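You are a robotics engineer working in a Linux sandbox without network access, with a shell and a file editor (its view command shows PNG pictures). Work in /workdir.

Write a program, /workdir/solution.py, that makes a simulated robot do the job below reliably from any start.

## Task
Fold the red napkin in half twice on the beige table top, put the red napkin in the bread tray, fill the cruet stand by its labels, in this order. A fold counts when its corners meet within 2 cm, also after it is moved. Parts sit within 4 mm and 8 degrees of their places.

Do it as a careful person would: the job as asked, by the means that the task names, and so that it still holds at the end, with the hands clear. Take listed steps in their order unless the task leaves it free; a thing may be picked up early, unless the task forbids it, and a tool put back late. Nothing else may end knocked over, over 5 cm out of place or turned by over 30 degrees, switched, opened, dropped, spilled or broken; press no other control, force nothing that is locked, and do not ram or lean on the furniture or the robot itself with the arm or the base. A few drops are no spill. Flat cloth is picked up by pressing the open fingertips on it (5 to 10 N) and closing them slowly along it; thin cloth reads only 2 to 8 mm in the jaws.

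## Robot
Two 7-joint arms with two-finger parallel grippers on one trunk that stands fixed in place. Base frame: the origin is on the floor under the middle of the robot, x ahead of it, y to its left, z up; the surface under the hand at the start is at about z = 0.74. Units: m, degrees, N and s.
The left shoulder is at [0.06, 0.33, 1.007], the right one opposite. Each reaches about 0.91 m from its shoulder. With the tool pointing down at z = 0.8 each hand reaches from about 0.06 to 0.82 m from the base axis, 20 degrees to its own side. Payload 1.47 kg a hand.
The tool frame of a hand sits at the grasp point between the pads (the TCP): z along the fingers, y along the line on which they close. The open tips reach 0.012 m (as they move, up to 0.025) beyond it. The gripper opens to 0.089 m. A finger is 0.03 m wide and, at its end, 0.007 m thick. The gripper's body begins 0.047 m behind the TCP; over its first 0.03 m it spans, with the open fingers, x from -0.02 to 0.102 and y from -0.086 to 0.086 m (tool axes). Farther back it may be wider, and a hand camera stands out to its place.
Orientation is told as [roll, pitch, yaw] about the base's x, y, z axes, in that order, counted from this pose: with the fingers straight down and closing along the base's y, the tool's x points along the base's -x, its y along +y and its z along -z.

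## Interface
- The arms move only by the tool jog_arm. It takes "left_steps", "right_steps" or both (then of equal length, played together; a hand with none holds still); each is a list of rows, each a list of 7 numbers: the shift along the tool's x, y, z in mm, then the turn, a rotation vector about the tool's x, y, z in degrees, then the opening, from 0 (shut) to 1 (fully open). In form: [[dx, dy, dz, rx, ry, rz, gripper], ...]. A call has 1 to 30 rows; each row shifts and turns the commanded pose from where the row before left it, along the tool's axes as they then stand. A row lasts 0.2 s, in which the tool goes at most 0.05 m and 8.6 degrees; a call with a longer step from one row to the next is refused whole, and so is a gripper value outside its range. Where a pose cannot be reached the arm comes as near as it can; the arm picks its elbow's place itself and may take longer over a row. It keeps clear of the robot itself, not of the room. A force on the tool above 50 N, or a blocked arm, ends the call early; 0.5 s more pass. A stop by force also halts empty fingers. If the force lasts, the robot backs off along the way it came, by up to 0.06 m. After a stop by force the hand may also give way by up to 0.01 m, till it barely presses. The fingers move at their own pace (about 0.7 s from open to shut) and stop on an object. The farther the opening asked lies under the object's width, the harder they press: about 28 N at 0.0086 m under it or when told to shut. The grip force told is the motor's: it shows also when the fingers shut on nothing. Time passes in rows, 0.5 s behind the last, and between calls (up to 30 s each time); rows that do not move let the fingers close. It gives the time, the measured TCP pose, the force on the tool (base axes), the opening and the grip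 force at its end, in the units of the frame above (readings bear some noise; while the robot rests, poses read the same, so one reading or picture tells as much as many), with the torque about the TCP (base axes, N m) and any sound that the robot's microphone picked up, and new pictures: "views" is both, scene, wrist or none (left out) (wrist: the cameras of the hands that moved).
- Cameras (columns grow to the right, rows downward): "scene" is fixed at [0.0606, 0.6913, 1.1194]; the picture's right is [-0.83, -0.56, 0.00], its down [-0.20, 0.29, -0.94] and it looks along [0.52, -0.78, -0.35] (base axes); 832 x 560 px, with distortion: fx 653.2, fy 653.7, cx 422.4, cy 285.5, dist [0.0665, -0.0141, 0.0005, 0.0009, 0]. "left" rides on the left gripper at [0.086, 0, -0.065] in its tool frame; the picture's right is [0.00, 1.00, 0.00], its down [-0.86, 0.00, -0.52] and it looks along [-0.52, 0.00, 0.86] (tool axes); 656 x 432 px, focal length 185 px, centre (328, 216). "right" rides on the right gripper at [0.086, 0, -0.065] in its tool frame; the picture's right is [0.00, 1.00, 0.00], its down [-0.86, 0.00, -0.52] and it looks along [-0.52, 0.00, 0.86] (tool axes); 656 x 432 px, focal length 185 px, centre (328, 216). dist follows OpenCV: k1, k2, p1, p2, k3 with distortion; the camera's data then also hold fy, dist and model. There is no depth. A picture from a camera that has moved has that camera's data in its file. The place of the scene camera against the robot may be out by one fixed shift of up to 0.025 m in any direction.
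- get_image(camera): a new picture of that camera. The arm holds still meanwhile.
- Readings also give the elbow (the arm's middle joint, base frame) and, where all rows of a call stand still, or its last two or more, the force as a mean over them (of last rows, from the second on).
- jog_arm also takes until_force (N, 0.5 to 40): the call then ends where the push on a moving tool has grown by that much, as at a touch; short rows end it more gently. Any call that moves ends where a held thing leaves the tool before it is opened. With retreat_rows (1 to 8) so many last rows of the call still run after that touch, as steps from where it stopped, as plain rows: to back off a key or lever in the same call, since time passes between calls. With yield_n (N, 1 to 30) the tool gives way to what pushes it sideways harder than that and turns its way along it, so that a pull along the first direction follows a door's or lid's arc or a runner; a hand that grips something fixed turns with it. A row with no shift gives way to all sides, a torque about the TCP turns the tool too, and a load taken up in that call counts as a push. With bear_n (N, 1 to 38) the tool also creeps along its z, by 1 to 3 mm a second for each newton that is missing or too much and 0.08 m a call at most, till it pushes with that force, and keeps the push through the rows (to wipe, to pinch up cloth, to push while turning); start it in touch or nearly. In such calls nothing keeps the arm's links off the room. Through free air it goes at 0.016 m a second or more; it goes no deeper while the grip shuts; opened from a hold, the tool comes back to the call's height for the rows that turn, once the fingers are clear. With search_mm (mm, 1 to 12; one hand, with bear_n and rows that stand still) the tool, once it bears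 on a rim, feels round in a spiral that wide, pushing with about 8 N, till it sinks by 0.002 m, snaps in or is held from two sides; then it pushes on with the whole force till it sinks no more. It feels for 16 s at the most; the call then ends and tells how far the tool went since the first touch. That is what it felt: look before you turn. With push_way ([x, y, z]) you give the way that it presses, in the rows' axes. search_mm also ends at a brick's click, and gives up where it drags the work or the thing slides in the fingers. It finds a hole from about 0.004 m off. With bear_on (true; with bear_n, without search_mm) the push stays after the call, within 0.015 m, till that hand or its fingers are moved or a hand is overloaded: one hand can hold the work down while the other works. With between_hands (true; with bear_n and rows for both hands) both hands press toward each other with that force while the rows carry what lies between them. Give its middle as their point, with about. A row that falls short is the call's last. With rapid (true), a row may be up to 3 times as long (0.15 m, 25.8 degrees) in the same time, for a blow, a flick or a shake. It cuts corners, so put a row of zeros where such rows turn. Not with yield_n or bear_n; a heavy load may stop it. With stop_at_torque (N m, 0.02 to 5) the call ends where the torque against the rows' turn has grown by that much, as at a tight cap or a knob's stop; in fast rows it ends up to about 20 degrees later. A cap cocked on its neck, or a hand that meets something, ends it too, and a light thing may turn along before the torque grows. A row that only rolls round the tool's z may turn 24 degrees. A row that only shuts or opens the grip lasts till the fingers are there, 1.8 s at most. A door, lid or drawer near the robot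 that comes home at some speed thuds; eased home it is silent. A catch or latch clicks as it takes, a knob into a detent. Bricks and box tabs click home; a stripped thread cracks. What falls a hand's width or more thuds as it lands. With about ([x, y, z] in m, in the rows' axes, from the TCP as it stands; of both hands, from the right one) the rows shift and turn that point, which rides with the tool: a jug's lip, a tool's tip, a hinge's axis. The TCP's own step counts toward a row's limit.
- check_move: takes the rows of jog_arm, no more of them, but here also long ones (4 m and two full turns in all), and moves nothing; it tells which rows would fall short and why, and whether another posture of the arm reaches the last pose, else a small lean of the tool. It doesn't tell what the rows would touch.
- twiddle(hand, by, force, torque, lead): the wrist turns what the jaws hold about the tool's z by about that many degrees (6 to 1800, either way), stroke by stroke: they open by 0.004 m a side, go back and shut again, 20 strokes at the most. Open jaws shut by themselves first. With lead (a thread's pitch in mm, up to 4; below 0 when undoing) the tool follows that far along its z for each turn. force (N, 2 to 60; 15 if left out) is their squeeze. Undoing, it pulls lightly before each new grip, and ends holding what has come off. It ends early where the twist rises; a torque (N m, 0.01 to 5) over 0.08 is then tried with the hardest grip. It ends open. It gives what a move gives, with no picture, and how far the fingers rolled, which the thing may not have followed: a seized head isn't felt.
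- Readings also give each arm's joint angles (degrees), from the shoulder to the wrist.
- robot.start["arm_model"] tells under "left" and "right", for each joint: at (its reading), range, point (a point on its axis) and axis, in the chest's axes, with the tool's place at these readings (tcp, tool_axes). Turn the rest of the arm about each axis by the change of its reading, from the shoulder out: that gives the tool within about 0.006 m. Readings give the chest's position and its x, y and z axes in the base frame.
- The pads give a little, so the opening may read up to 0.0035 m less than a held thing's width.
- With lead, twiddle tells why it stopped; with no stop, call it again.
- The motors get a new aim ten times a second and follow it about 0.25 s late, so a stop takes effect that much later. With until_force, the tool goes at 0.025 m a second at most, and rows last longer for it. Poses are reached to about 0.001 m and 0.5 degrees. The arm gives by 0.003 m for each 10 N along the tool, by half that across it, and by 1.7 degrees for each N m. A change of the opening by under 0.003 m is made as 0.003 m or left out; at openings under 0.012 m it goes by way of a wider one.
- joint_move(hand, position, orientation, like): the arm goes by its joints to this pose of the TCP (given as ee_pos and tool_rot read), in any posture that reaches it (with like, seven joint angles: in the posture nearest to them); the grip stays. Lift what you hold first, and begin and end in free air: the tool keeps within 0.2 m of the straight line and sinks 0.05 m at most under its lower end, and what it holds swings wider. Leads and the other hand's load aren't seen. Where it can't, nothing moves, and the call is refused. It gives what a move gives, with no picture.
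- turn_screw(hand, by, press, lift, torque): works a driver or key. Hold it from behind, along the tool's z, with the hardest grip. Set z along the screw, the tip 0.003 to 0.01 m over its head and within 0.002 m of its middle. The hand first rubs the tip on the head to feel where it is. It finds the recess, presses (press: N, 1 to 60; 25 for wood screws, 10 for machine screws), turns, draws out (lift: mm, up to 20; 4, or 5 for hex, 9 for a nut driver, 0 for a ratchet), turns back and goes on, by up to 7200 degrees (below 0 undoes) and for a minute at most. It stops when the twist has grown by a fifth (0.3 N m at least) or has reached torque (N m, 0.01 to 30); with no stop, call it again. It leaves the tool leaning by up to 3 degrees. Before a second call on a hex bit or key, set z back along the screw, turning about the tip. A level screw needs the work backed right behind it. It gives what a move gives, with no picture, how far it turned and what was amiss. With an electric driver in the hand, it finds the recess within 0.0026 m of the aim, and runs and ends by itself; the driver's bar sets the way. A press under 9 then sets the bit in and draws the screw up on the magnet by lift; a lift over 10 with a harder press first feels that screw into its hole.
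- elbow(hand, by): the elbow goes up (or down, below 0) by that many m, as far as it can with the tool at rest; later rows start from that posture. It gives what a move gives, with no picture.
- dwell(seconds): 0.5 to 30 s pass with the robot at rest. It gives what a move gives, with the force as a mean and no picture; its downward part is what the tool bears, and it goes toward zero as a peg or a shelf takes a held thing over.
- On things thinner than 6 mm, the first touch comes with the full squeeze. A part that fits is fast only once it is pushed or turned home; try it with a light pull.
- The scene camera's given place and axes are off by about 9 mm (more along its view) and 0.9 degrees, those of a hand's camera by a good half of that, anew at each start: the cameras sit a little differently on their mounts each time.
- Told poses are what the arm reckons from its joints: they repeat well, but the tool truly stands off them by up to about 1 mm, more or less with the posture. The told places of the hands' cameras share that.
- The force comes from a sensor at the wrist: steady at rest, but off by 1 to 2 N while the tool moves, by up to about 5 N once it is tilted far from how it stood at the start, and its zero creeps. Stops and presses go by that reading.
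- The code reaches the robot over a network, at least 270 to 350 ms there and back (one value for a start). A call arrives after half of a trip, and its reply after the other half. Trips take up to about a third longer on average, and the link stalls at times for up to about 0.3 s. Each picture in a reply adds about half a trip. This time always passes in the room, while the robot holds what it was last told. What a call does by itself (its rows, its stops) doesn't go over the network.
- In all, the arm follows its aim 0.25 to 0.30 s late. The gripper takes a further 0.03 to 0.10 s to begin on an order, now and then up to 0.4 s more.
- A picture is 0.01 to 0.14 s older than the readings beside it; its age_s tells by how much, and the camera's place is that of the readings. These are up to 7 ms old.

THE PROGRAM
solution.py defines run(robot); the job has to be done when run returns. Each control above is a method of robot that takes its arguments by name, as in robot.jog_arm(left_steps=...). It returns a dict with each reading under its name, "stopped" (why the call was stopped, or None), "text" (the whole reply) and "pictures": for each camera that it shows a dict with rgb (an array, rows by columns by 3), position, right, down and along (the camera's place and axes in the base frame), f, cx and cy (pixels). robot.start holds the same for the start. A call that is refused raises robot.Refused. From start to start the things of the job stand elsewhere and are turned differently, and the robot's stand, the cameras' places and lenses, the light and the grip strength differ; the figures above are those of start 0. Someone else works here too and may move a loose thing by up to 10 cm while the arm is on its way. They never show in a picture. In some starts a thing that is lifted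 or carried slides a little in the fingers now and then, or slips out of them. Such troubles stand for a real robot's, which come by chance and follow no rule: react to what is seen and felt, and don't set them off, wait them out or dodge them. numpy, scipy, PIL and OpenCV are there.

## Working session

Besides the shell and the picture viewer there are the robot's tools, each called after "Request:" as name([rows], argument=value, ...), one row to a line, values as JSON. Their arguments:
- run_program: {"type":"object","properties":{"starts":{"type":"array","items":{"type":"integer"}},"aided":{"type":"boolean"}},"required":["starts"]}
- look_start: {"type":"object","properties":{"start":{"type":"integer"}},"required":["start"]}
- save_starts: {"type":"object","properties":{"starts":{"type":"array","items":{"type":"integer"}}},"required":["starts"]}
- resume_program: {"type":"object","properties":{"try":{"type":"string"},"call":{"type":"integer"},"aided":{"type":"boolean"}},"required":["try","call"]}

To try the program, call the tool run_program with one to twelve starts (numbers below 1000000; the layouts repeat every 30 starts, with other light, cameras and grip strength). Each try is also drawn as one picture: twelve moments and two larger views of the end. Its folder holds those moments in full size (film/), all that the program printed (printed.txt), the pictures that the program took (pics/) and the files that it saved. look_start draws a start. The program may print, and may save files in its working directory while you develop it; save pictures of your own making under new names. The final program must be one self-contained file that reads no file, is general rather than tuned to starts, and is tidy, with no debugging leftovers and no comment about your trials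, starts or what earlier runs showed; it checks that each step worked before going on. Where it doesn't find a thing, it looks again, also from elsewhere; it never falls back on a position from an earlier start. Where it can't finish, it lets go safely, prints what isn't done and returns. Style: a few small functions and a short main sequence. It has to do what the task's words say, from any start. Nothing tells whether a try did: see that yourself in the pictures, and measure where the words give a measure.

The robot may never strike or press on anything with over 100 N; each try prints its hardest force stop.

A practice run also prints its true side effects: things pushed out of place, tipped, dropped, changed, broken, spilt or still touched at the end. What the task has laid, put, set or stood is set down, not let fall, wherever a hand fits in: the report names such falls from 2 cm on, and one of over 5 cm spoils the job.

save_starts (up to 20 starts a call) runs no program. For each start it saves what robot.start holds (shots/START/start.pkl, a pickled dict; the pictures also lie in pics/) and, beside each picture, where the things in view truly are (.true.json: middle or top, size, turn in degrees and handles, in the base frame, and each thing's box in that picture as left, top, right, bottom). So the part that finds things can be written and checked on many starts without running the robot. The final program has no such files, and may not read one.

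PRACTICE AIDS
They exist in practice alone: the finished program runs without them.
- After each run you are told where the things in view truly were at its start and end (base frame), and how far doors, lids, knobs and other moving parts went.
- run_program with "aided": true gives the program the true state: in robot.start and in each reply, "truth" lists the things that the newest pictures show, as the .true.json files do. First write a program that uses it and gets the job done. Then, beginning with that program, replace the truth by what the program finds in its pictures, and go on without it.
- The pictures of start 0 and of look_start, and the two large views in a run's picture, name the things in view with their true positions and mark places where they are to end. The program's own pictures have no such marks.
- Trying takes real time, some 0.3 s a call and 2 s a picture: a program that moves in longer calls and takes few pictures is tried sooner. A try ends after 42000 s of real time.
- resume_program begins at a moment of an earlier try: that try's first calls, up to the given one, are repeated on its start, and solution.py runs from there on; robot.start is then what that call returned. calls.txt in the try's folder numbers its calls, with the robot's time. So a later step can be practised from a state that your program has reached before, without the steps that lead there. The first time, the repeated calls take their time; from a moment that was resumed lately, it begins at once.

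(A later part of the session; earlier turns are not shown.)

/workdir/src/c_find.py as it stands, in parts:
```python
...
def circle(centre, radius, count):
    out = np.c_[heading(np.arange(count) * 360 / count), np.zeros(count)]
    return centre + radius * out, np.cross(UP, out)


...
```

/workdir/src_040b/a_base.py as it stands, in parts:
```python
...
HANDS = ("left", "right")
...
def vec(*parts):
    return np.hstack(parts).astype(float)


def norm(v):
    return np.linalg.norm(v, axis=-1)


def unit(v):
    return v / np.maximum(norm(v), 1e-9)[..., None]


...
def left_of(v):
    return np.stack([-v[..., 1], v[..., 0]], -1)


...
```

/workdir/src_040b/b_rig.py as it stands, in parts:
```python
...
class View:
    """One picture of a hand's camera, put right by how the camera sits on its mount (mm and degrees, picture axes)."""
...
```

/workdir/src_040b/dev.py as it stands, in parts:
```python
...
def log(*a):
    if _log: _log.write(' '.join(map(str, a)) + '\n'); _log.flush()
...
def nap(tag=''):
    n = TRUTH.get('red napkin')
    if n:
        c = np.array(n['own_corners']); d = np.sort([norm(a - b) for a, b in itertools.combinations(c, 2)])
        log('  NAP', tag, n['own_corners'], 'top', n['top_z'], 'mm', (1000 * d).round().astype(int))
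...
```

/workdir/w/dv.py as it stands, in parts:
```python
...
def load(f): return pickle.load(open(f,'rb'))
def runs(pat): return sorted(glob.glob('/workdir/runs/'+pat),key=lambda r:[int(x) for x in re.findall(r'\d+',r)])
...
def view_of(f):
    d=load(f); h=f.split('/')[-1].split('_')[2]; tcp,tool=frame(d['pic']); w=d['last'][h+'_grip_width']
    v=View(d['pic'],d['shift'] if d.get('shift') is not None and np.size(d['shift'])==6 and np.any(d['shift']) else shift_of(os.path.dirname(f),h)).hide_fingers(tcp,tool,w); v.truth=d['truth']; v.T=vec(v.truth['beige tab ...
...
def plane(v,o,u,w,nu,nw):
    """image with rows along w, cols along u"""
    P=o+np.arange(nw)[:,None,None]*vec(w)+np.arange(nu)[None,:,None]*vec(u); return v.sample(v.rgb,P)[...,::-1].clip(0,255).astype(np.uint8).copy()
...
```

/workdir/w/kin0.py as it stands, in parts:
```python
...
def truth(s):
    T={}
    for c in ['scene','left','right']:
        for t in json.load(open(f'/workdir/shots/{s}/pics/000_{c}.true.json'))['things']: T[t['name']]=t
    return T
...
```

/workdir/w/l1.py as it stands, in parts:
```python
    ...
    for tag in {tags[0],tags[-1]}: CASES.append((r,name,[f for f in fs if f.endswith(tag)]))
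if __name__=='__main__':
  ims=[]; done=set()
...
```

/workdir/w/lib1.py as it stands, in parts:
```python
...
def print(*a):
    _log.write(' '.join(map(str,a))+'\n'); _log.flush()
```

```bash
cd /workdir; cat w/b7.py; python3 w/b7.py 041 | cut -c1-900
```

```text
import sys,glob,re,numpy as np
def cs(l): return np.array(eval(l[l.index('[['):l.index(']]')+2]))
for d in sorted(glob.glob(f'runs/{sys.argv[1]}_*')):
    L=open(d+'/log.txt').read().split('\n'); o=[]
    for i,l in enumerate(L):
        w=l.split()
        if l.startswith('ROUND'): o.append(f"{float(w[5]):.2f}@{float(w[-3]):.0f}")
        if l.startswith('pair'): o.append('pinch' if 0 else {'True':'h','False':'t','F':'f'}[w[1]])
        if l.startswith('SMOOTH'): o.append('sm')
        if l.startswith('targets'): o.append(f"[D{w[1]} {float(w[w.index('span')+1])*1e3:.0f} m{float(w[-1])*1e3:.0f}]")
        if l.startswith('F1 abort'): o.append('ABORT')
        if l.startswith('ST f1'): c=cs(l); o.append('L(%d,%d)R(%d,%d)'%(*(c[0]-c[1])[:2],*((c[3]-c[2])[:2])))
        if l.startswith('HEMGAP'): o.append('hg'+w[2])
        if l.startswith('LOPS'): o.append('lop'+','.join(w[1:3]))
        if l.startswith('RELAY'): o.append('\n      '+w[1])
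        if l.startswith('TABLE OK'): o.append('TOK')
        if l.startswith('DONE'): o.append('DONE')
        if l.startswith('GAP') and L[i+1].startswith('ST'):
            c=cs(L[i+1]); e=(c-(c[1]+c[2])/2)[:,:2]; o.append('{top %d,%d l2 %d,%d bot %d,%d true %s seen %s}'%(*e[0],*e[1],*e[3],L[i+1].split()[2],w[1]))
        if l.startswith('FINISH'): o.append(l)
    print(d[-3:],' '.join(o))
930 0.18@87 t 0.35@129 t 0.64@162 h 0.79@192 h 0.80@218 h 0.87@243 h 0.85@268 sm sm 0.85@309 h 0.86@336 sm 0.88@354 h 0.89@380 sm 0.88@399 h 0.84@423 h 0.84@458 h 0.94@482 sm sm sm 0.95@533 h [D0 334 m24] L(9,-58)R(9,-15) hg55 hg17 0.56@593 h 0.55@616 t 0.58@654 FINISH t 653.7 wall 2014
934 0.18@116 t 0.52@159 h 0.99@189 h [D0 324 m7] L(7,-2)R(3,-6) hg11 hg9 0.51@240 0.49@266 0.49@293 0.50@319 h 0.45@350 t 0.48@390 h 0.58@421 t 0.59@453 t 0.65@492 t 0.47@531 t 0.50@567 h 0.73@602 FINISH t 601.8 wall 1993
935 0.29@136 t 0.53@176 h 1.03@200 h [D0 323 m4] L(0,-8)R(2,3) hg7 hg5 0.52@250 lop3,0 {top -15,1 l2 0,3 bot -14,0 true 17 seen 14} 
      H {top -17,1 l2 0,3 bot -8,1 true 19 seen 16} 
      L {top -19,-3 l2 -1,2 bot -7,1 true 22 seen 18} 
      T {top -12,-8 l2 0,2 bot 0,1 true 18 seen 320} FINISH t 396.3 wall 1378
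937 0.20@110 t 0.46@146 h 0.96@176 h [D0 321 m10] L(5,0)R(4,-4) hg4 hg8 0.51@227 lop-1,6 {top -2,1 l2 1,-5 bot -21,1 true 23 seen 13} 
      L {top -16,1 l2 0,-6 bot -20,2 true 23 seen 13} 
      H {top -17,2 l2 0,-5 bot -20,2 true 21 seen 16} 
      T {top -15,6 l2 0,-6 bot -17,3 true 20 seen 15} FINISH t 379.5 wall 1267
941 0.21@151 t 0.47@190 h 0.92@214 h 1.03@250 h [D0 324 m6] L(-2,-6)R(-2,0) hg4 hg7 0.53@301 lop-4,-6 {top 1,-6 l2 1,4 bot -20,5 true 24 seen 11} 
      H {top -13,-4 l2 -1,3 bot -15,6 true 20 seen 23} 
      L {top -16,-4 l2 -1,4 bot -15,6 true 19 seen 19} 
      T {top -14,-3 l2 0,3 bot 1,0 true 16 seen 15} FINISH t 474.9 wall 1525
943 0.20@170 t 0.46@198 h 0.81@224 h 1.00@255 h [D0 324 m8] L(1,-9)R(-5,-1) hg4 hg11 0.52@309 lop3,-3 {top 4,-5 l2 3,5 bot -16,6 true 24 seen 8} 
      L {top -1,-6 l2 0,4 bot -7,7 true 14 seen 12} 
      H {top -2,-12 l2 -1,4 bot -5,6 true 20 seen 19} 
      T {top -13,-7 l2 0,3 bot 1,3 true 19 seen 18} FINISH t 484.9 wall 1492
946 0.23@105 t 0.47@150 h 0.93@175 h 1.03@204 h [D0 329 m7] L(5,-10)R(-1,2) hg13 hg4 0.52@257 lop2,-2 {top 4,-7 l2 2,2 bot -12,2 true 19 seen 12} 
      L {top -28,-8 l2 -5,4 bot 1,2 true 34 seen 33} 
      H {top -28,-6 l2 -6,4 bot 3,1 true 35 seen 35} 
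      T {top -26,-30 l2 -6,4 bot 8,1 true 46 seen 17} FINISH t 428.1 wall 1532
948 0.19@159 t 0.54@200 h 0.96@224 h [D0 325 m8] L(-2,7)R(2,-2) hg11 hg8 0.49@274 lop4,-1 0.49@311 lop35,-22 0.51@342 lop35,-25 0.50@374 h 0.53@405 h 0.54@431 h 0.92@462 h [D0 299 m6] [D1 301 m4] L(16,-8)R(-48,2) hg33 hg9 0.51@523 t 0.25@563 t 0.47@596 h 0.49@617 t 0.20@652 FINISH t 652.5 wall 2095
952 0.21@196 t 0.22@235 t 0.22@275 f 0.20@307 t 0.45@346 h 0.83@377 h 0.95@402 h [D0 316 m15] [D1 316 m16] [D2 316 m17] [D3 316 m17] ABORT 0.84@476 h 0.85@501 h 0.97@530 sm 1.01@543 h [D0 331 m7] L(-13,3)R(-6,-15) hg15 hg51 0.52@600 h 0.48@632 h 0.51@656 h 0.51@680 t 0.48@711 t 0.50@756 t 0.26@790 f 0.27@828 t 0.67@867 FINISH t 867.4 wall 2600
955 0.22@138 t 0.50@172 h 0.84@198 h 1.04@228 h [D0 323 m7] L(0,-6)R(-6,0) hg5 hg6 0.53@279 0.51@305 0.51@326 0.52@352 t 0.51@388 h 0.97@412 h [D0 321 m4] L(-1,-4)R(-3,-31) hg5 hg35 0.53@477 h 1.00@506 h [D0 325 m4] L(-24,-6)R(1,-2) hg11 hg4 0.52@555 0.50@582 lop24,-7 0.51@613 0.50@635 t 0.28@669 t 0.33@706 FINISH t 706.1 wall 2225
956 0.20@150 t 0.48@184 h 0.94@214 h 0.94@238 sm 0.95@261 h 1.02@285 h [D0 317 m29] [D1 316 m29] [D2 316 m29] [D3 316 m29] ABORT 0.95@356 sm 0.96@374 h 0.93@398 sm sm 0.92@426 h 0.99@450 sm 0.99@469 h [D0 327 m12] L(0,-4)R(-6,-2) hg6 hg40 0.52@523 h 0.49@553 t 0.71@585 h 0.84@612 h 0.88@637 h 0.98@662 FINISH t 662.2 wall 1913
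959 0.20@126 t 0.33@165 h 0.85@196 h 0.84@231 h 1.01@263 h [D0 330 m3] L(0,-8)R(0,-4) hg4 hg25 0.51@318 h 0.45@347 h 0.50@372 h 0.47@396 h 0.48@422 h 0.46@446 h 0.53@472 h 0.56@496 t 0.57@532 t 0.38@576 FINISH t 575.6 wall 1971
```

```bash
cd /workdir; python3 w/b7.py 040 | cut -c1-1100
```

```text
900 0.18@61 t 0.33@97 h 0.69@122 h 0.97@154 h 1.03@180 h [D[[0.614, 325 m5] L(-3,-3)R(-7,-5) hg4 hg11 0.53@232 lop1,-1 {top -15,11 l2 1,2 bot -21,10 true 25 seen 24} {top -8,11 l2 2,2 bot -21,10 true 25 seen 16} TOK {top -26,15 l2 0,0 bot -8,12 true 32 seen 30} 0.32@366 f 0.29@396 t 0.82@429 h 0.84@456 h 0.95@481 h [D[[0.673, 334 m4] L(-11,-4)R(-2,-8) hg11 hg21 0.50@534 lop20,-26 0.50@569 lop19,-3 0.51@604 lop14,-21 0.51@639 h 1.00@668 h [D[[0.656, 335 m4] L(-8,1)R(-12,-29) hg9 hg19 0.53@725 0.50@746 0.50@775 lop-1,-2 {top -13,75 l2 27,12 bot -23,79 true 92 seen 84} 0.26@825 h 0.52@849 t 0.43@879 t 0.66@911 t 0.41@949 h 0.83@979 h 0.84@1014 h 0.99@1038 h [D[[0.667, 315 m20] ABORT 0.96@1082 sm sm 1.05@1111 h [D[[0.609, 329 m5] L(-7,2)R(-9,-14) hg12 hg18 0.53@1165 lop-1,-7 {top -16,14 l2 1,10 bot -3,-19 true 37 seen 21} {top -9,17 l2 1,11 bot -4,-18 true 37 seen 16} TOK {top -13,14 l2 1,11 bot 1,-16 true 34 seen 17} 0.23@1306 t 0.21@1345 t 0.38@1383 t 0.40@1417 t 0.44@1443 h 0.48@1468 t 0.41@1502 t 0.42@1530 h 0.91@1556 h ABORT 0.89@1605 sm sm 0.91@1639 h [D[[0.666, 330 m22] L(-45,-1)R
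901 0.21@87 t 0.39@122 h 0.73@152 h 1.04@182 h [D[[0.641, 326 m5] L(-5,-29)R(-7,-4) hg6 hg14 0.53@235 lop-6,9 {top -11,-25 l2 1,-1 bot -7,4 true 30 seen 17} TOK {top -13,-25 l2 1,0 bot 3,3 true 34 seen 20} {top -13,-17 l2 0,-1 bot 4,3 true 26 seen 18} {top -8,-18 l2 0,-1 bot 3,4 true 26 seen 11} DONE FINISH t 619.0 wall 1074
902 0.23@39 f 0.26@69 t 0.61@108 h 0.97@138 h [D[[0.622, 315 m7] L(5,7)R(-6,-28) hg31 hg22 0.49@190 h 0.43@220 h 0.47@244 h 0.45@261 t 0.56@287 h 0.77@312 h 0.77@336 t 0.37@362 t 0.26@387 t 0.60@423 h 0.72@449 h 0.81@476 h 0.80@504 h 0.82@529 h 0.83@554 h 0.78@578 h 0.81@605 h 0.76@629 h 0.80@655 h 0.82@680 h 0.86@710 h 0.84@736 h 0.89@761 sm sm 0.52@802 t 0.79@832 h 0.79@859 h 0.82@883 h 0.88@908 sm sm sm 0.88@953 h 0.83@984 h 0.88@1010 sm sm 0.91@1048 h 0.85@1080 sm 0.87@1097 h 0.92@1123 h [D[[0.619, 306 m25] ABORT 0.84@1168 t 0.74@1194 h 0.82@1219 h 0.97@1243 sm sm 0.99@1283 h 0.94@1308 sm 0.94@1331 h 0.92@1356 sm sm 0.99@1396 h 0.88@1427 h 0.91@1452 sm 0.91@1475 h 0.90@1505 sm 0.91@1524 h [D[[0.578, 265 m15] L(19,4)R(-16,-37) hg65 hg46 0.47@1582 lop-16,20 {top 19,16 l2 22,-9 bot -25,-42 true 73 seen 33} TOK {top -18,22 l2 8,-10 bot 3,-21 true 49 seen 55} DONE FINISH t 1839.9 wall 4580
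905 0.29@66 t 0.51@102 h 0.76@128 h 1.00@160 h [D[[0.72, 319 m6] L(-11,2)R(-11,-8) hg8 hg40 0.53@212 h 0.44@242 h 0.57@268 h 1.00@296 h [D[[0.655, 306 m13] ABORT 1.00@341 sm sm 1.02@375 h 1.00@400 sm 1.01@418 h 0.97@445 sm 1.00@465 h 0.92@496 sm 0.93@516 h 0.98@543 sm sm 0.99@575 h 0.96@601 sm 1.01@620 h 0.98@655 h [D[[0.691, 319 m12] L(2,-6)R(1,-20) hg46 hg59 0.54@713 h 0.52@744 t 0.69@781 h 0.92@817 h 1.00@842 h [D[[0.646, 299 m16] ABORT 0.94@887 sm sm 0.96@922 h 0.93@947 sm sm 0.83@972 h 1.00@999 sm sm 1.01@1028 h [D[[0.671, 319 m4] L(12,-2)R(-7,-27) hg53 hg8 0.52@1087 h 0.94@1119 h [D[[0.713, 325 m2] L(-12,-2)R(-11,-7) hg8 hg36 0.52@1171 h 0.43@1204 h 0.48@1229 h 1.06@1256 h [D[[0.663, 329 m8] L(0,-5)R(3,-10) hg5 hg8 0.53@1313 lop16,2 {top -10,3 l2 -9,4 bot 0,-23 true 30 seen 24} {top -6,4 l2 -7,6 bot -4,-24 true 30 seen 21} 0.25@1382 h 0.57@1408 h 1.03@1440 h [D[[0.659, 325 m8] L(3,-6)R(16,-21) hg10 hg51 0.52@1498 h 0.43@1530 h 0.47@1556 h 1.03@1583 h [D[[0.652, 326 m8] L(4,-5)R(11,-21) hg8 hg16 0.52@1642 lop15,-11 {top -11,8 l2 -11,5 bot -18,-15 true 32 seen 38} {top -2,3 l2 -8
907 0.20@63 t 0.50@104 h 0.94@129 h [D[[0.603, 318 m6] L(2,-1)R(-3,-12) hg6 hg15 0.52@180 lop-6,9 {top 1,4 l2 2,1 bot -17,2 true 19 seen 11} TOK {top 1,0 l2 0,0 bot -1,1 true 6 seen 5} DONE FINISH t 492.4 wall 914
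911 0.21@88 t 0.49@129 h 0.89@154 h 0.92@179 sm 0.92@203 h 0.89@228 h 0.91@260 sm 0.91@278 h 0.91@304 h 0.94@330 sm 0.93@349 h 0.96@386 sm sm 0.95@425 h 0.88@451 h 0.99@475 h [D[[0.553, 319 m9] L(6,10)R(-22,-8) hg53 hg175 0.48@535 h 0.39@565 h 0.51@591 h 0.98@616 h 0.97@641 sm sm sm 1.00@692 h [D[[0.622, 323 m10] L(-7,3)R(-18,10) hg11 hg9 0.51@746 lop13,-11 0.51@783 lop13,-11 0.51@821 0.49@848 h 0.44@879 h 0.47@904 h 0.47@922 t 0.66@948 h 0.98@973 h 0.98@998 h [D[[0.552, 324 m13] L(-7,-7)R(-6,-1) hg8 hg24 0.49@1056 h 0.43@1087 t 0.66@1119 h 0.88@1144 h 0.94@1170 sm 0.97@1189 h 0.97@1215 sm sm 0.96@1254 h 0.83@1285 h 0.86@1310 sm sm 0.89@1339 h 0.94@1364 sm 0.95@1383 h [D[[0.602, 310 m15] ABORT 0.93@1433 sm 0.94@1451 h 0.95@1477 sm 0.95@1496 h 1.00@1521 h [D[[0.565, 326 m10] L(2,-3)R(3,-3) hg15 hg4 0.52@1580 lop5,16 {top 0,-8 l2 2,-10 bot -8,-5 true 24 seen 28} {top 0,-1 l2 1,-4 bot -9,-10 true 20 seen 17} TOK {top -2,-1 l2 0,-2 bot 3,-17 true 22 seen 3} DONE FINISH t 1828.6 wall 4693
913 0.20@85 t 0.39@120 t 0.27@148 h 0.60@178 t 0.52@219 h 0.52@236 t 0.27@268 h 0.35@292 t 0.65@326 h 0.88@356 h 0.90@386 sm sm 0.96@425 h 0.96@460 sm 1.01@478 h 0.93@508 sm 0.95@526 h 1.01@551 h [D[[0.538, 313 m17] ABORT 0.92@601 sm sm 0.92@640 h 1.02@664 h [D[[0.573, 333 m3] L(-20,16)R(-8,-5) hg29 hg15 0.51@718 h 0.46@748 h 0.48@773 h 0.52@798 h 0.41@823 h 0.44@847 t 0.69@884 t 0.52@918 t 0.39@948 h 0.90@974 h 0.92@1004 sm 0.92@1030 h 0.90@1055 sm 0.92@1073 h 0.98@1104 sm 0.99@1122 h 0.96@1152 sm 0.64@1176 t 0.45@1213 h 0.63@1239 h 1.01@1276 h [D[[0.552, 316 m15] ABORT 0.94@1320 h 0.95@1344 h 0.95@1369 sm 0.94@1387 h 1.02@1416 sm 1.04@1440 h 1.04@1465 sm 0.96@1483 h 1.01@1514 h [D[[0.553, 317 m14] L(-11,6)R(-14,20) hg42 hg152 0.51@1565 0.50@1590 lop16,-15 {top -7,-9 l2 1,-19 bot -16,-3 true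 41 seen 46} {top -13,4 l2 1,-14 bot -17,-9 true 31 seen 38} {top -3,3 l2 -2,-16 bot -16,-6 true 34 seen 38} {top -2,2 l2 -3,-16 bot -15,-6 true 34 seen 37} TOK {top -14,4 l2 -5,-15 bot 7,-14 true 33 seen 19} DONE FINISH t 1909.0 wall 4684
915 0.20@61 t 0.47@99 h 0.97@124 h 0.98@148 h [D[[0.618, 328 m8] L(-2,13)R(-7,-11) hg18 hg19 0.51@198 lop1,-3 {top 2,6 l2 2,-2 bot -15,2 true 19 seen 3} TOK {top 1,6 l2 0,-3 bot -8,4 true 11 seen 3} DONE FINISH t 468.2 wall 927
916 0.24@59 t 0.45@100 t 0.61@139 h 0.81@170 h 0.79@194 h 0.70@223 h 1.02@257 h [D[[0.565, 285 m13] ABORT 0.96@301 h 0.98@325 sm 0.98@342 h 0.99@366 sm 0.98@384 h 0.85@414 h 0.83@443 h 0.94@476 sm 1.01@494 h 0.97@524 sm sm 1.03@563 h 1.03@598 sm 1.04@616 h [D[[0.553, 311 m11] ABORT 0.92@659 sm 0.94@676 h 0.99@700 h 0.97@724 sm 0.95@742 h 0.99@772 sm 1.01@789 h [D[[0.545, 287 m9] ABORT 0.23@838 t 0.47@869 t 0.38@909 t 0.73@949 h 0.94@973 sm 0.84@991 h 0.82@1026 h 1.00@1050 sm 1.01@1068 h 1.02@1098 sm 1.02@1121 h 1.02@1146 sm 1.04@1168 h 0.95@1192 h 0.96@1217 h 0.99@1251 sm 1.00@1269 h 0.95@1298 h 0.83@1322 h 0.92@1346 sm sm 0.99@1384 h 0.98@1418 sm sm 0.94@1456 h 0.97@1485 sm sm 1.01@1525 h [D[[0.545, 314 m7] L(3,-11)R(2,-13) hg12 hg5 0.51@1580 lop5,15 {top 6,-7 l2 3,0 bot -18,-5 true 26 seen 18} TOK {top -2,-6 l2 -1,-1 bot -8,-4 true 13 seen 2} DONE FINISH t 1914.9 wall 4300
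919 0.21@35 t 0.32@80 t 0.59@119 t 0.68@145 h 0.78@170 h 0.78@196 h 0.80@221 h 0.92@246 h 0.95@271 sm 0.99@296 h [D[[0.625, 332 m5] L(-6,-1)R(-6,-7) hg7 hg13 0.51@354 0.51@391 0.51@418 0.51@440 h 0.44@471 h 0.51@496 h 0.57@521 t 0.56@551 h 0.96@577 h 1.01@602 h [D[[0.608, 325 m22] ABORT 0.91@648 sm 0.92@666 h 0.92@691 sm 0.94@709 h 0.93@735 sm 0.90@753 h 0.98@784 h [D[[0.631, 318 m10] L(-9,6)R(-7,-7) hg30 hg15 0.52@843 h 0.43@874 h 0.50@900 h 0.45@926 t 0.63@964 h 0.62@995 h 0.83@1021 h 1.02@1051 h [D[[0.556, 328 m8] L(-4,-4)R(0,-51) hg4 hg38 0.51@1111 h 0.42@1142 h 0.46@1167 h 0.47@1193 t 0.60@1225 t 0.38@1261 h 0.83@1286 h 1.01@1312 h [D[[0.562, 316 m24] ABORT 1.01@1358 sm sm 1.02@1394 h [D[[0.609, 327 m13] L(-8,2)R(-11,-15) hg36 hg39 0.52@1448 h 0.42@1478 h 0.51@1502 h 0.47@1528 h 0.69@1561 h 0.78@1593 h 0.94@1618 h [D[[0.594, 324 m11] L(-13,2)R(-7,5) hg50 hg5 0.37@1672 0.37@1674 h 0.79@1704 h 0.92@1730 h [D[[0.556, 325 m12] L(11,-8)R(5,-10) hg22 hg55 0.51@1789 0.49@1818 lop-1,6 {top 5,-9 l2 2,-4 bot -32,9 true 43 seen 17} TOK {top -17,-6 l2 -3,-5 bot -14,9 true 27 seen 46} {top -
922 0.21@85 t 0.47@133 h 0.71@162 h 0.98@196 h [D[[0.656, 324 m5] L(-5,-5)R(-5,0) hg4 hg25 0.51@254 h 0.91@285 h 1.02@310 h [D[[0.656, 315 m8] L(-4,-4)R(-13,-12) hg4 hg22 0.52@363 h 0.47@394 t 0.45@418 t 0.41@452 t 0.37@495 t 0.32@534 t 0.20@568 t 0.32@604 t 0.47@636 t 0.36@665 t 0.24@697 t 0.41@741 t 0.20@779 t 0.18@811 t 0.33@839 t 0.19@875 t 0.34@903 t 0.67@940 h 0.81@965 h 0.94@992 h 0.97@1018 h [D[[0.724, 317 m1] L(-22,-11)R(-8,-6) hg29 hg11 0.51@1073 h 0.95@1104 h 1.01@1129 h [D[[0.657, 318 m9] L(-1,-3)R(-3,-13) hg4 hg17 0.51@1182 lop-2,0 {top 4,-2 l2 4,-1 bot -18,0 true 22 seen 15} TOK {top -26,9 l2 2,-2 bot -15,4 true 31 seen 37} {top -27,22 l2 2,-3 bot -15,4 true 39 seen 42} 0.33@1315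 f 0.28@1346 t 0.71@1379 h 0.93@1403 h [D[[0.645, 301 m8] ABORT 0.98@1447 h [D[[0.653, 305 m7] ABORT 0.95@1492 sm 0.99@1511 h 0.99@1536 h ABORT 0.36@1578 t 0.36@1584 t 0.36@1597 f 0.44@1628 h 0.57@1660 t 0.74@1699 h 0.65@1724 h 0.60@1748 h 0.66@1778 h 0.79@1806 h 0.80@1841 h 0.92@1872 h [D[[0.661, 329 m4] L(-25,-27)R(-1,-6) hg31 hg9 0.48@1930 0.46@1965 0.45@2005 FINISH t 2059.4 wall 6301
923 0.18@64 t 0.44@100 t 0.63@135 h 0.70@158 h 0.97@182 h 0.95@206 sm sm 0.67@245 h 0.84@274 h 1.03@308 sm sm 1.03@347 h [D[[0.606, 334 m20] ABORT 0.96@387 sm 0.96@405 h 1.02@431 h [D[[0.597, 308 m17] ABORT 0.95@471 sm 0.95@488 h 1.00@513 h [D[[0.591, 332 m6] L(-2,0)R(4,-63) hg6 hg34 0.50@570 h 0.46@600 h 0.53@623 h 0.40@648 t 0.42@684 t 0.30@722 h 0.92@751 h 1.03@787 sm sm 1.02@825 h [D[[0.603, 330 m4] L(-5,0)R(7,-24) hg5 hg13 0.52@880 lop-6,17 0.51@912 lop-2,8 {top 1,-2 l2 4,-2 bot -26,-5 true 31 seen 36} 0.26@961 h 0.48@985 h 1.03@1016 h 0.99@1051 h [D[[0.624, 327 m5] L(-40,3)R(-13,-9) hg14 hg39 0.49@1101 h 0.97@1130 h [D[[0.593, 315 m10] L(-2,1)R(-2,-11) hg13 hg17 0.53@1178 lop3,4 {top -10,7 l2 2,-3 bot -10,-2 true 18 seen 22} 0.26@1225 h 0.53@1249 h 0.53@1280 h 0.49@1304 t 0.78@1344 h 0.65@1369 h 0.98@1399 h [D[[0.614, 304 m17] ABORT 0.94@1444 sm 0.95@1462 h 1.04@1488 h [D[[0.609, 322 m3] L(-13,10)R(-8,-9) hg20 hg9 0.52@1540 lop16,-10 {top -14,9 l2 2,-1 bot -20,5 true 24 seen 25} {top -8,9 l2 2,-1 bot -19,5 true 23 seen 18} TOK {top -15,12 l2 0,-2 bot 0,1 true 21 seen 22} {top -
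```

```bash
cd /workdir; cat > w/b8.py <<'E'
import sys,glob,re,numpy as np
def cs(l): return np.array(eval(l[l.index('[['):l.index(']]')+2]))
for r in sys.argv[1:]:
  for d in sorted(glob.glob(f'runs/{r}_*')):
    L=open(d+'/log.txt').read().split('\n'); o=[]; prev=None
    for i,l in enumerate(L):
        w=l.split()
        if l.startswith('RELAY'): o.append('\n    '+w[1])
        if 'swept left' in l: o.append('w%.1f'%(1000*float(w[-1])))
        if l.startswith('ST') and w[1] in('free','seen','slid','tgrip','laid'):
            c=cs(l); 
            Q=np.array(eval(l[l.index(' Q ')+3:l.rindex(']]')+2]))
            m=(c[1]+c[2])/2
            # own frame: from outline centre to open corner
            ctr=Q[:,:2].mean(0); dvec=m[:2]-ctr; a=np.arctan2(dvec[1],dvec[0])
            if w[1] in('free','seen'): ax=np.eye(2); a0=a; 
            elif w[1]=='slid':
                if 'a0' not in dir(): continue
                ax=np.array([[np.cos(a-a0),np.sin(a-a0)],[-np.sin(a-a0),np.cos(a-a0)]])
            e=(c-m)[:,:2]@ax.T
            o.append('%s(%d,%d|%d,%d)'%(w[1][:3],*e[0],*e[3]))
            if w[1]=='free': o[-1]='\n  '+o[-1]
    if o: print(d[5:],' '.join(o))
E
python3 w/b8.py 041 040 | cut -c1-420
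```

```text
041_start935 
  fre(-15,2|-14,1) see(-15,1|-14,0) 
    H sli(-15,0|-14,0) w5.9 tgr(-16,0|-12,0) lai(-15,-3|-7,0) see(-17,1|-8,1) 
    L sli(-16,0|-8,0) w6.3 tgr(-18,-1|-7,0) lai(-18,0|-6,2) see(-19,-3|-7,1) 
    T sli(-18,-3|-7,1) w6.3 tgr(-17,-4|-6,0) lai(-11,-11|1,2) see(-12,-8|0,1)
041_start937 
  fre(-2,0|-21,0) see(-2,1|-21,1) 
    L sli(-1,1|-20,1) w8.9 tgr(-3,-1|-21,0) lai(-15,-5|-20,-4) see(-16,1|-20,2) 
    H sli(-16,2|-20,1) w8.9 tgr(-17,0|-19,0) lai(-17,0|-20,0) see(-17,2|-20,2) 
    T sli(-17,2|-20,2) w5.9 tgr(-17,1|-20,0) lai(-14,5|-15,2) see(-15,6|-17,3)
041_start941 
  fre(1,-6|-20,4) see(1,-6|-20,5) 
    H sli(1,-7|-18,5) w3.3 sli(-10,-7|-19,5) w12.0 tgr(-9,-5|-18,5) lai(-12,-6|-16,4) see(-13,-4|-15,6) 
    L sli(-13,-2|-15,6) w10.5 tgr(-13,-2|-15,6) lai(-15,-6|-16,3) see(-16,-4|-15,6) 
    T sli(-16,-4|-15,6) w11.1 tgr(-16,-3|-16,5) lai(-15,-5|1,0) see(-14,-3|1,0)
041_start943 
  fre(4,-4|-16,5) see(4,-5|-16,6) 
    L sli(3,-4|-16,6) w3.6 sli(0,-5|-16,6) w4.3 tgr(0,-5|-15,4) lai(0,-6|-8,4) see(-1,-6|-7,7) 
    H sli(0,-6|-8,6) w6.7 tgr(-1,-6|-9,6) lai(-2,-12|-6,5) see(-2,-12|-5,6) 
    T sli(-4,-12|-6,5) w10.1 tgr(-4,-11|-6,5) lai(-11,-11|0,2) see(-13,-7|1,3)
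041_start946 
  fre(4,-7|-12,2) see(4,-7|-12,2) 
    L sli(3,-6|-10,2) w4.4 tgr(-23,-8|-11,2) lai(-28,-8|2,2) see(-28,-8|1,2) 
    H sli(-27,-7|1,2) w4.4 tgr(-23,-10|0,1) lai(-26,-9|3,1) see(-28,-6|3,1) 
    T sli(-30,-4|4,1) w3.5 sli(-30,-4|3,1) w9.9 tgr(-25,-21|2,0) lai(-17,-35|7,1) see(-26,-30|8,1)
040_start900 
  fre(-15,10|-21,9) see(-15,11|-21,10) see(-8,11|-21,10) sli(-8,10|-21,10) w7.6 tgr(-11,7|-22,8) lai(-26,12|-9,12) see(-26,15|-8,12) 
  fre(-21,74|-30,77) see(-13,75|-23,79) 
  fre(-17,15|-4,-20) see(-16,14|-3,-19) see(-9,17|-4,-18) sli(-9,16|-4,-18) w9.9 tgr(-9,15|-5,-18) lai(-13,12|3,-15) see(-13,14|1,-16) 
  fre(-41,5|-10,-23) see(-41,-1|-7,-25) sli(-41,1|-7,-24) w11.2 tgr(-40,1|-7,-23) lai(-42,-4|4,-19) see(-40,7|0,-19) see(-35,8|0,-20) see(-33,12|-1,-20) see(-32,12|-3,-21)
040_start901 
  fre(-12,-25|-7,4) see(-11,-25|-7,4) sli(-11,-25|-6,4) w10.5 tgr(-12,-25|-5,4) lai(-11,-28|3,4) see(-13,-25|3,3) see(-13,-17|4,3) see(-8,-18|3,4)
040_start902 
  fre(18,16|-23,-43) see(19,16|-25,-42) sli(18,16|-23,-42) w7.2 tgr(13,19|-17,-41) lai(-16,24|0,-21) see(-18,22|3,-21)
040_start905 
  fre(-9,4|-2,-23) see(-10,3|0,-23) see(-6,4|-4,-24) 
  fre(-11,8|-19,-14) see(-11,8|-18,-15) see(-2,3|-23,-15) sli(-4,3|-22,-15) w6.5 tgr(-5,0|-21,-17) lai(-4,1|1,-25) see(-4,1|-1,-24) see(-2,1|-3,-25)
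040_start907 
  fre(0,3|-17,1) see(1,4|-17,2) sli(0,3|-17,2) w7.5 tgr(-1,2|-16,2) lai(1,0|-1,0) see(1,0|-1,1)
040_start911 
  fre(1,-9|-9,-6) see(0,-8|-8,-5) see(0,-1|-9,-10) sli(0,-1|-8,-10) w4.8 tgr(-1,-2|-8,-10) lai(-2,-1|3,-16) see(-2,-1|3,-17)
040_start913 
  fre(-7,-10|-16,-4) see(-7,-9|-16,-3) see(-13,4|-17,-9) see(-3,3|-16,-6) see(-2,2|-15,-6) sli(-3,3|-15,-6) w10.3 tgr(-4,2|-15,-6) lai(-14,4|7,-14) see(-14,4|7,-14)
040_start915 
  fre(2,6|-16,2) see(2,6|-15,2) sli(2,6|-15,2) w4.7 tgr(1,6|-15,2) lai(0,6|-8,1) see(1,6|-8,4)
040_start916 
  fre(6,-8|-18,-6) see(6,-7|-18,-5) sli(8,-7|-16,-5) w9.1 tgr(5,-8|-17,-6) lai(-1,-4|-6,-5) see(-2,-6|-8,-4)
040_start919 
  fre(5,-8|-33,8) see(5,-9|-32,9) sli(4,-9|-30,9) w8.3 tgr(0,-13|-29,9) lai(-16,-5|-13,10) see(-17,-6|-14,9) see(-24,10|-16,8) see(-22,14|-17,8) see(-21,15|-16,7)
040_start922 
  fre(4,-2|-18,0) see(4,-2|-18,0) sli(4,-1|-19,0) w10.4 tgr(0,-5|-18,0) lai(-26,4|-15,0) see(-26,9|-15,4) see(-27,22|-15,4)
040_start923 
  fre(1,-1|-27,-6) see(1,-2|-26,-5) 
  fre(-11,8|-11,-3) see(-10,7|-10,-2) 
  fre(-15,9|-20,4) see(-14,9|-20,5) see(-8,9|-19,5) sli(-9,8|-20,5) w6.8 tgr(-13,8|-20,5) lai(-16,9|0,0) see(-15,12|0,1) see(-11,11|0,0)
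```

```bash
cd /workdir; grep -n "HEM_LEAD" src_040/*.py; cat > w/b9.py <<'E'
import sys,glob,re,numpy as np
def cs(l): return np.array(eval(l[l.index('[['):l.index(']]')+2]))
for r in sys.argv[1:]:
  for d in sorted(glob.glob(f'runs/{r}_*')):
    L=open(d+'/log.txt').read().split('\n'); o=[]; LAB=None
    for i,l in enumerate(L):
        w=l.split()
        if l.startswith('LAB'): LAB=eval(l[4:])
        if l.startswith('MID'):
            hand=w[1]; ends=cs(l); hem=(ends[1]-ends[0])/np.linalg.norm(ends[1]-ends[0])
            j=i-1
            while not L[j].startswith('  NAP'): j-=1
            pre=cs(L[j])[LAB]
            k=i+1; W={}
            while k<len(L) and not L[k].startswith('  NAP pinched') and not L[k].startswith('ROUND'):
                if ' pinched ' in L[k]: W[L[k].split()[4]]=float(L[k].split()[-1])*1e3
                k+=1
            if k>=len(L) or not L[k].startswith('  NAP pinched'): continue
            post=cs(L[k])[LAB]; al=pre[1,:2]-pre[2,:2]; al/=np.linalg.norm(al)
            mv=((post-pre)[:,:2]@al*1e3*[-1,-1,1,1]).round().astype(int)
            off=[((pre[0]-pre[1])[:2]@hem*1e3).round(),((pre[3]-pre[2])[:2]@hem*1e3).round()]
            other=[h for h in W if h!=hand][0]
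            o.append('%s%.1f/%.1f T%d,%d B%d,%d o%d,%d'%(hand[0],W[hand],W[other],mv[0],mv[3],mv[1],mv[2],*off))
        if l.startswith('LAB') and o: o.append('|')
    if o: print(d[5:8],d[-3:],'  '.join(o))
E
python3 w/b9.py 039 040 041 | cut -c1-520
```

```text
src_040/f_cloth.py:352:HEM_LEAD, MIDDLE_LEAD = 0.0075, 0.0035
src_040/f_cloth.py:439:    place = targets.mean(0) - (FLAP + 0.005) * side * heading(line - 90) - HEM_LEAD * heading(line)
039 870 l2.7/2.7 T7,18 B11,19 o5,-2
039 871 l2.1/2.1 T7,30 B8,23 o-1,10  |  l2.1/2.7 T15,32 B2,22 o21,0  l2.1/2.7 T4,15 B5,16 o23,6  l2.4/2.7 T11,20 B13,19 o19,2
039 873 r2.9/2.9 T23,30 B19,23 o2,-4
039 874 r2.0/3.3 T17,18 B16,13 o-6,-2  r3.3/5.3 T17,23 B20,18 o-2,1
039 875 l3.6/2.9 T17,18 B14,17 o-3,-3  |
039 881 l3.1/3.1 T15,20 B14,19 o-1,-5
039 883 r2.1/2.1 T15,18 B13,17 o0,-6
039 884 r4.8/3.3 T16,17 B14,16 o0,-6  |  r2.1/2.4 T16,17 B16,17 o-2,-5  r2.7/2.7 T22,26 B18,27 o0,-6
039 887 l1.9/2.5 T13,17 B4,15 o1,-3  l2.8/2.5 T24,28 B20,32 o7,-4
039 888 l2.4/2.7 T12,20 B12,18 o-1,-6
040 900 l6.3/2.6 T24,20 B11,16 o-3,-5  |  r2.3/5.3 T25,12 B24,14 o-5,-8  r2.6/1.7 T24,11 B22,10 o20,-9  r2.6/2.6 T28,13 B28,12 o4,-11  |  r1.7/2.6 T28,16 B30,16 o0,-30  r1.7/2.6 T3,11 B2,10 o-3,-30  r2.3/2.6 T0,11 B-1,11 o-3,-30  |  |  l2.3/2.0 T21,19 B14,19 o2,-15  |  |  l2.6/2.0 T10,16 B11,17 o-1,-10
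040 901 l3.2/1.9 T19,17 B16,17 o-29,-3
040 902 r2.5/2.2 T18,18 B16,19 o4,-37
040 905 l2.7/2.7 T23,23 B22,24 o-4,-10  |  |  l3.7/3.1 T21,19 B19,22 o-5,-20
040 907 l2.3/2.3 T8,23 B6,21 o-1,-12
040 911 r2.7/2.4 T17,22 B18,18 o3,10  r3.2/2.7 T18,21 B15,19 o1,11  r2.0/2.7 T13,18 B14,18 o0,17  |  |  |  l2.4/2.4 T13,24 B13,19 o-4,-3
040 913 r1.9/2.4 T20,16 B21,19 o5,19  r2.9/2.9 T19,19 B16,21 o5,18
040 915 l5.1/3.2 T14,16 B14,15 o14,-11
040 916 r2.8/2.8 T11,20 B14,20 o-11,-13
040 919 r8.3/3.3 T21,18 B15,17 o-1,-7  r9.9/3.3 T11,16 B10,15 o0,-6  r9.9/2.6 T12,16 B12,15 o1,-6  |  |  |  |  |  |  |  l2.0/2.0 T14,20 B11,18 o-7,-9  l2.3/2.3 T13,16 B14,16 o-5,-11
040 922 l3.3/3.0 T15,19 B15,18 o-4,-13  |  |  |  l1.5/0.0 T21,14 B18,16 o-26,-7  l3.3/0.0 T29,23 B30,23 o-28,-7  l8.1/0.0 T11,13 B13,11 o-25,-7
040 923 r2.3/3.1 T15,21 B13,26 o0,-24  r3.1/2.9 T14,21 B15,20 o1,-28  |  |  r2.3/3.6 T24,26 B13,26 o1,-10  |  |  r3.1/3.9 T20,23 B16,19 o10,-10
041 934 l2.0/3.5 T12,20 B11,16 o-2,-6  l2.0/2.7 T12,10 B14,2 o-2,-1  l10.0/2.0 T13,16 B16,11 o-5,0
041 935 r2.3/2.6 T25,16 B15,15 o-8,3
041 937 l2.4/1.9 T14,25 B14,27 o1,-5
041 941 l2.7/2.7 T17,20 B14,19 o-6,0
041 943 r2.9/2.9 T13,21 B11,18 o-9,-1
041 946 r2.4/4.4 T14,20 B12,19 o-10,2
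041 948 l2.9/2.9 T11,28 B11,19 o8,-2  l5.9/8.4 T18,15 B14,15 o22,-15  l3.5/3.3 T24,20 B20,19 o23,-15  |  |
041 955 r2.0/4.4 T16,21 B15,16 o-6,0  r9.6/2.8 T20,13 B12,14 o-5,3  r10.0/2.4 T14,15 B13,14 o2,3  |  |  r2.0/2.4 T14,20 B12,18 o-5,-1  r2.8/10.4 T24,16 B24,9 o-3,-2  r2.0/2.0 T31,15 B15,12 o-8,-2
```

```bash
cd /workdir; grep -h LOPSIDED runs/04[01]_*/log.txt | awk '{print $4}' | sort -n | tr '\n' ' '; echo; ls runs/0{38,39,40,41}_*/shot_*_hems.pkl | wc -l; grep -h -A1 HEMGAP runs/041_start956/log.txt | cut -c1-250; cat src/b_rig.py | sed -n 1,110p
```

```text
-20 -20 -20 -20 -20 -20 -20 -20 -18 -18 -18 -18 -18 -18 -16 -16 -16 -14 -14 -14 -12 -12 -12 -12 -10 -10 -10 -9 -9 -6 -5 -3 1 
182
HEMGAP left 6 [[3.0, -4.0], [-1.0, -1.0], [0.0, 0.0]]
ST hem 335 [[697.0, 57.0, 743.0], [697.0, 61.0, 742.0], [369.0, 64.0, 746.0], [363.0, 62.0, 745.0]] top 12 Q [[363.0, 62.0, 745.0], [364.0, -101.0, 741.0], [697.0, -102.0, 746.0], [697.0, 61.0, 742.0]]
HEMGAP right 40 [[1.0, -38.0], [-11.0, -0.0], [0.0, 0.0]]
ST hem 335 [[-697.0, 57.0, 743.0], [-697.0, 61.0, 742.0], [-369.0, 64.0, 746.0], [-363.0, 62.0, 745.0]] top 12 Q [[-363.0, 62.0, 745.0], [-364.0, -101.0, 741.0], [-697.0, -102.0, 746.0], [-697.0, 61.0, 742.0]]


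# ---------------------------------------------------------------- cameras

class View:
    """One picture of a hand's camera, put right by how the camera sits on its mount (mm and degrees, picture axes)."""

    def __init__(self, picture, mount=np.zeros(6)):
        axes = np.c_[picture["right"], picture["down"], picture["along"]]
        self.position, self.axes = picture["position"] + axes @ mount[:3] / 1000, axes @ turned(mount[3:])
        self.focal, self.middle = picture["f"], vec(picture["cx"], picture["cy"]) - 0.5
        self.rgb = picture["rgb"].astype(np.float32)
        self.clear = np.ones(self.rgb.shape[:2], np.float32)
        self.tones = cv2.GaussianBlur(np.log(self.rgb + 20), (0, 0), 0.6)
        self.warmth = self.tones[..., 0] - self.tones[..., 2]
        down, right = np.gradient(self.tones, axis=(0, 1))
        self.slopes = np.stack([(right * right).sum(2), (right * down).sum(2), (down * down).sum(2)], -1)

    def hide_fingers(self, tcp, tool, width):
        """Mark the pixels that the fingers, and anything between them, may cover."""
        tip, half = 0.012 if width > 0.085 else 0.026, width / 2
        finger = np.array([(0.017, 0, 0), (0.017, 0.011, 0), (0.017, 0.014, -0.025), (0.02, 0.04, -0.036),
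                           (0.02, 0.05, -0.055), (-0.017, 0, -0.055), (-0.017, -0.001, 0)]) + (0, half, tip)
        shapes = [self.project(tcp + finger * (1, side, 1) @ tool.T).astype(np.int32) for side in (-1, 1)]
        for shape in shapes if width > 0.045 else [np.concatenate(shapes)]:
            cv2.fillConvexPoly(self.clear, cv2.convexHull(shape), 0)
        self.clear[shapes[0][4, 1]:] = 0
        return self

    def balance(self, table):
        """Measure colours against the table top's, as (brightness, red less green, green less blue)."""
        points = at_height(table + grid(np.arange(-0.35, 0.12, 0.01), np.arange(-0.35, 0.35, 0.01)), TABLE_Z)
        colours = self.tones @ np.float32([[1 / 3, 1, 0], [1 / 3, -1, 1], [1 / 3, 0, -1]])
        self.colours = colours - np.median(self.sample(colours, points)[self.sees(points)], 0)
        return self

    def project(self, points):
        rays = (points - self.position) @ self.axes
        return self.middle + self.focal * rays[..., :2] / np.maximum(rays[..., 2:], 1e-3)

    def sample(self, image, points):
        """An image derived from the picture, read at these points; 0 outside it."""
        pixels = self.project(points).astype(np.float32).reshape(-1, 1, 2)
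        parts = [cv2.remap(image, pixels[i:i + 30000], None, cv2.INTER_LINEAR) for i in range(0, len(pixels), 30000)]
        return np.concatenate(parts).reshape(points.shape[:-1] + image.shape[2:])

    def sees(self, points):
        return self.sample(self.clear, points) > 0.99


# Stretches of an open finger's outline as its camera sees it (tool axes, mm).
FINGER_OUTLINE = np.array([[(15, 50.2, 10.1), (15, 48, 10.1)], [(10, 44.5, 10), (-10, 44.5, 10)],
                           [(-15, 44.9, 7), (-15, 44.9, -16)], [(15, 53.1, -18), (15, 52.7, -6)],
                           [(15, 52.1, 2), (15, 52, 9)]]) / 1000


def calibrate(pictures, tcp, tool):
    """How the camera sits on its mount, from where its open fingers show in the pictures."""
    view = View(pictures[-1])
    bright = np.max([p["rgb"].mean(2) for p in pictures], 0)
    lines = tcp + np.stack([FINGER_OUTLINE, FINGER_OUTLINE[:, ::-1] * (1, -1, 1)]).reshape(-1, 2, 3) @ tool.T
    points = (np.linspace(lines[:, 0], lines[:, 1], 5, axis=1).reshape(-1, 3) - view.position) @ view.axes
    outward = left_of(unit(view.project(lines[:, 1]) - view.project(lines[:, 0]))).repeat(5, 0)

    def pixels(mount):
        rays = (points - mount[..., None, :3] / 1000) @ turned(mount[..., 3:])
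        return view.middle + view.focal * rays[..., :2] / rays[..., 2:]

    def shade(where):
        return np.log(map_coordinates(bright, [where[..., 1], where[..., 0]], order=1) + 10)

    mounts, steps = grid(*[np.arange(-21, 22, 1.5)] * 3, *[[0]] * 3), np.linspace(-3.5, 3.5, 29)
    mount = mounts[(shade(pixels(mounts) + 1.5 * outward) - shade(pixels(mounts) - 1.5 * outward)).sum(1).argmax()]
    for _ in range(5):
        rise = np.maximum(np.diff(shade(pixels(mount)[:, None] + steps[:, None] * outward[:, None])), 0) ** 2 + 1e-9
        edge = pixels(mount) + outward * (rise @ (steps[1:] + steps[:-1]) / 2 / rise.sum(1))[:, None]
        mount = least_squares(lambda guess: np.r_[((pixels(guess) - edge) * outward).sum(1), (4, 2, 1.5) * guess[3:]],
                              mount, loss="soft_l1", f_scale=0.5).x
    return mount


# ---------------------------------------------------------------- motion

class Rig:
    """The robot, its latest readings, and what is known about its cameras and the table's place."""

    def __init__(self, robot):
        self.robot, self.reading = robot, robot.start
        self.arms = {hand: Arm(robot.start, hand) for hand in HANDS}
        self.opening = dict.fromkeys(HANDS, OPEN)
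        self.mounts, self.table = dict.fromkeys(HANDS, np.zeros(6)), None

    def call(self, control, **arguments):
        self.reading = getattr(self.robot, control)(**arguments)
        return self.reading["stopped"]

    def joints(self, hand):
        return vec(self.reading[hand + "_joint angles"])

    def width(self, hand):
        return self.reading[hand + "_grip_width"]

    def tool(self, hand):
        return Rotation.from_euler("xyz", self.reading[hand + "_tool_rot"], degrees=True).as_matrix() @ DOWN

    def pose(self, hand):
        tcp, tool = vec(self.reading[hand + "_ee_pos"]), self.tool(hand)
        lean = np.degrees(np.arccos(min(1, -tool[2, 2]))) * unit(tool[:2, 2])
        spin = bearing(turned([-lean[1], lean[0], 0]) @ tool[:, 0])
        arm = self.arms[hand]
```

```bash
cd /workdir; cat > w/h1.py <<'E'
exec(open('w/dv.py').read())
def cs(l): return np.array(eval(l[l.index('[['):l.index(']]')+2]))
cases=[]
for run in runs('039_*')+runs('040_*')+runs('041_*'):
    fs=sorted(glob.glob(run+'/shot_*_hems.pkl'),key=lambda f:int(f.split('shot_')[1].split('_')[0]))
    L=open(run+'/log.txt').read().split('\n'); labs=[]; 
    for l in L:
        if l.startswith('LAB'): lab=eval(l[4:])
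        if l.startswith('HEMGAP'): labs.append((lab,int(l.split()[2])))
    if len(labs)!=len(fs): print('skip',run,len(labs),len(fs)); continue
    for f,(lab,seen) in zip(fs,labs):
        v=view_of(f); c=np.array(v.truth['red napkin']['own_corners'])[lab]
        P={h:vec(v.last[h+'_ee_pos'])[:2] for h in HANDS}; middle=(P['left']+P['right'])/2; out=unit(P[v.hand]-middle)
        Q=np.array(v.truth['red napkin']['corners'])[:,:2]
        hem=left_of(out)*np.sign(left_of(out)@(c[:,:2].mean(0)-Q.mean(0)))
        far=np.sign((c[1,:2]-c[2,:2])@out)>0
        T,B=(c[0],c[1]) if far else (c[3],c[2])
        for k in ('slopes','warmth','truth'): delattr(v,k)
        cases.append(dict(f=f,v=dict(v.__dict__),middle=middle,ways=np.array([out,hem]),T=T,B=B,far=far,seen=seen,name=run[14:17]+'/'+run[-3:]+v.hand[0]))
pickle.dump(cases,open('w/hems.pk','wb')); print(len(cases))
E
python3 w/h1.py; cat w/sheet.py; cat > w/h2.py <<'E'
exec(open('w/dv.py').read())
cases=pickle.load(open('w/hems.pk','rb'))
def mk(c):
    v=View.__new__(View); v.__dict__.update(c['v']); return v
def tile(c,extra=None,S=0.0004,N=240):
    v=mk(c); w=c['ways']; o=np.maximum(c['B'][:2]@w.T,c['T'][:2]@w.T)@w+0.018*w.sum(0)
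    im=plane(v,vec(o,.743),vec(-w[0]*S,0),vec(-w[1]*S,0),N,N)
    g=im[...,2].astype(float); red=(im[...,2].astype(int)-im[...,1]>50); m=np.median(g[red]) if red.any() else 128
    g=np.clip(128+(np.log(g+10)-np.log(m+10))*450,0,255).astype(np.uint8); im=np.where(red[...,None],g[...,None],im//2+60).astype(np.uint8).copy()
    for p,col in [(c['T'],(0,0,255)),(c['B'],(255,0,0))]+[(p,(0,200,0)) for p in (extra if extra is not None else [])]:
        u=((o-p[:2])@w.T/S).astype(int); cv2.circle(im,tuple(map(int,u)),3,col,1)
    d=(c['T']-c['B'])[:2]@w.T*1e3
    cv2.putText(im,'%s %d,%d s%d'%(c['name'],*d,c['seen']),(2,12),0,.42,(0,255,255),1); return im
if __name__=='__main__':
    sel=[c for c in cases if eval(sys.argv[1])]; print(len(sel)); sel=sel[int(sys.argv[2]):][:42]
    ims=[tile(c) for c in sel]; ims+=[ims[0]*0]*(-len(ims)%7)
    cv2.imwrite('w/a.jpg',np.vstack([np.hstack(ims[i:i+7]) for i in range(0,len(ims),7)]),[1,88])
E
python3 w/h2.py "c['name'][:3]=='041'" 0
```

```text
136
import cv2,sys,numpy as np
def sheet(paths,out,cols,scale=1.0,crop=None,labels=None):
    ims=[]
    for i,p in enumerate(paths):
        im=cv2.imread(p) if isinstance(p,str) else p
        if crop: im=im[crop[1]:crop[3],crop[0]:crop[2]]
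        im=cv2.resize(im,None,fx=scale,fy=scale,interpolation=cv2.INTER_AREA if scale<1 else cv2.INTER_CUBIC)
        im=im.copy()
        if labels: cv2.putText(im,str(labels[i]),(4,16),0,0.55,(255,255,0),2)
        ims.append(im)
    h=max(i.shape[0] for i in ims); w=max(i.shape[1] for i in ims)
    rows=(len(ims)+cols-1)//cols
    S=np.zeros((rows*h,cols*w,3),np.uint8)
    for k,im in enumerate(ims):
        S[k//cols*h:k//cols*h+im.shape[0],k%cols*w:k%cols*w+im.shape[1]]=im
    cv2.imwrite(out,S)
30
```

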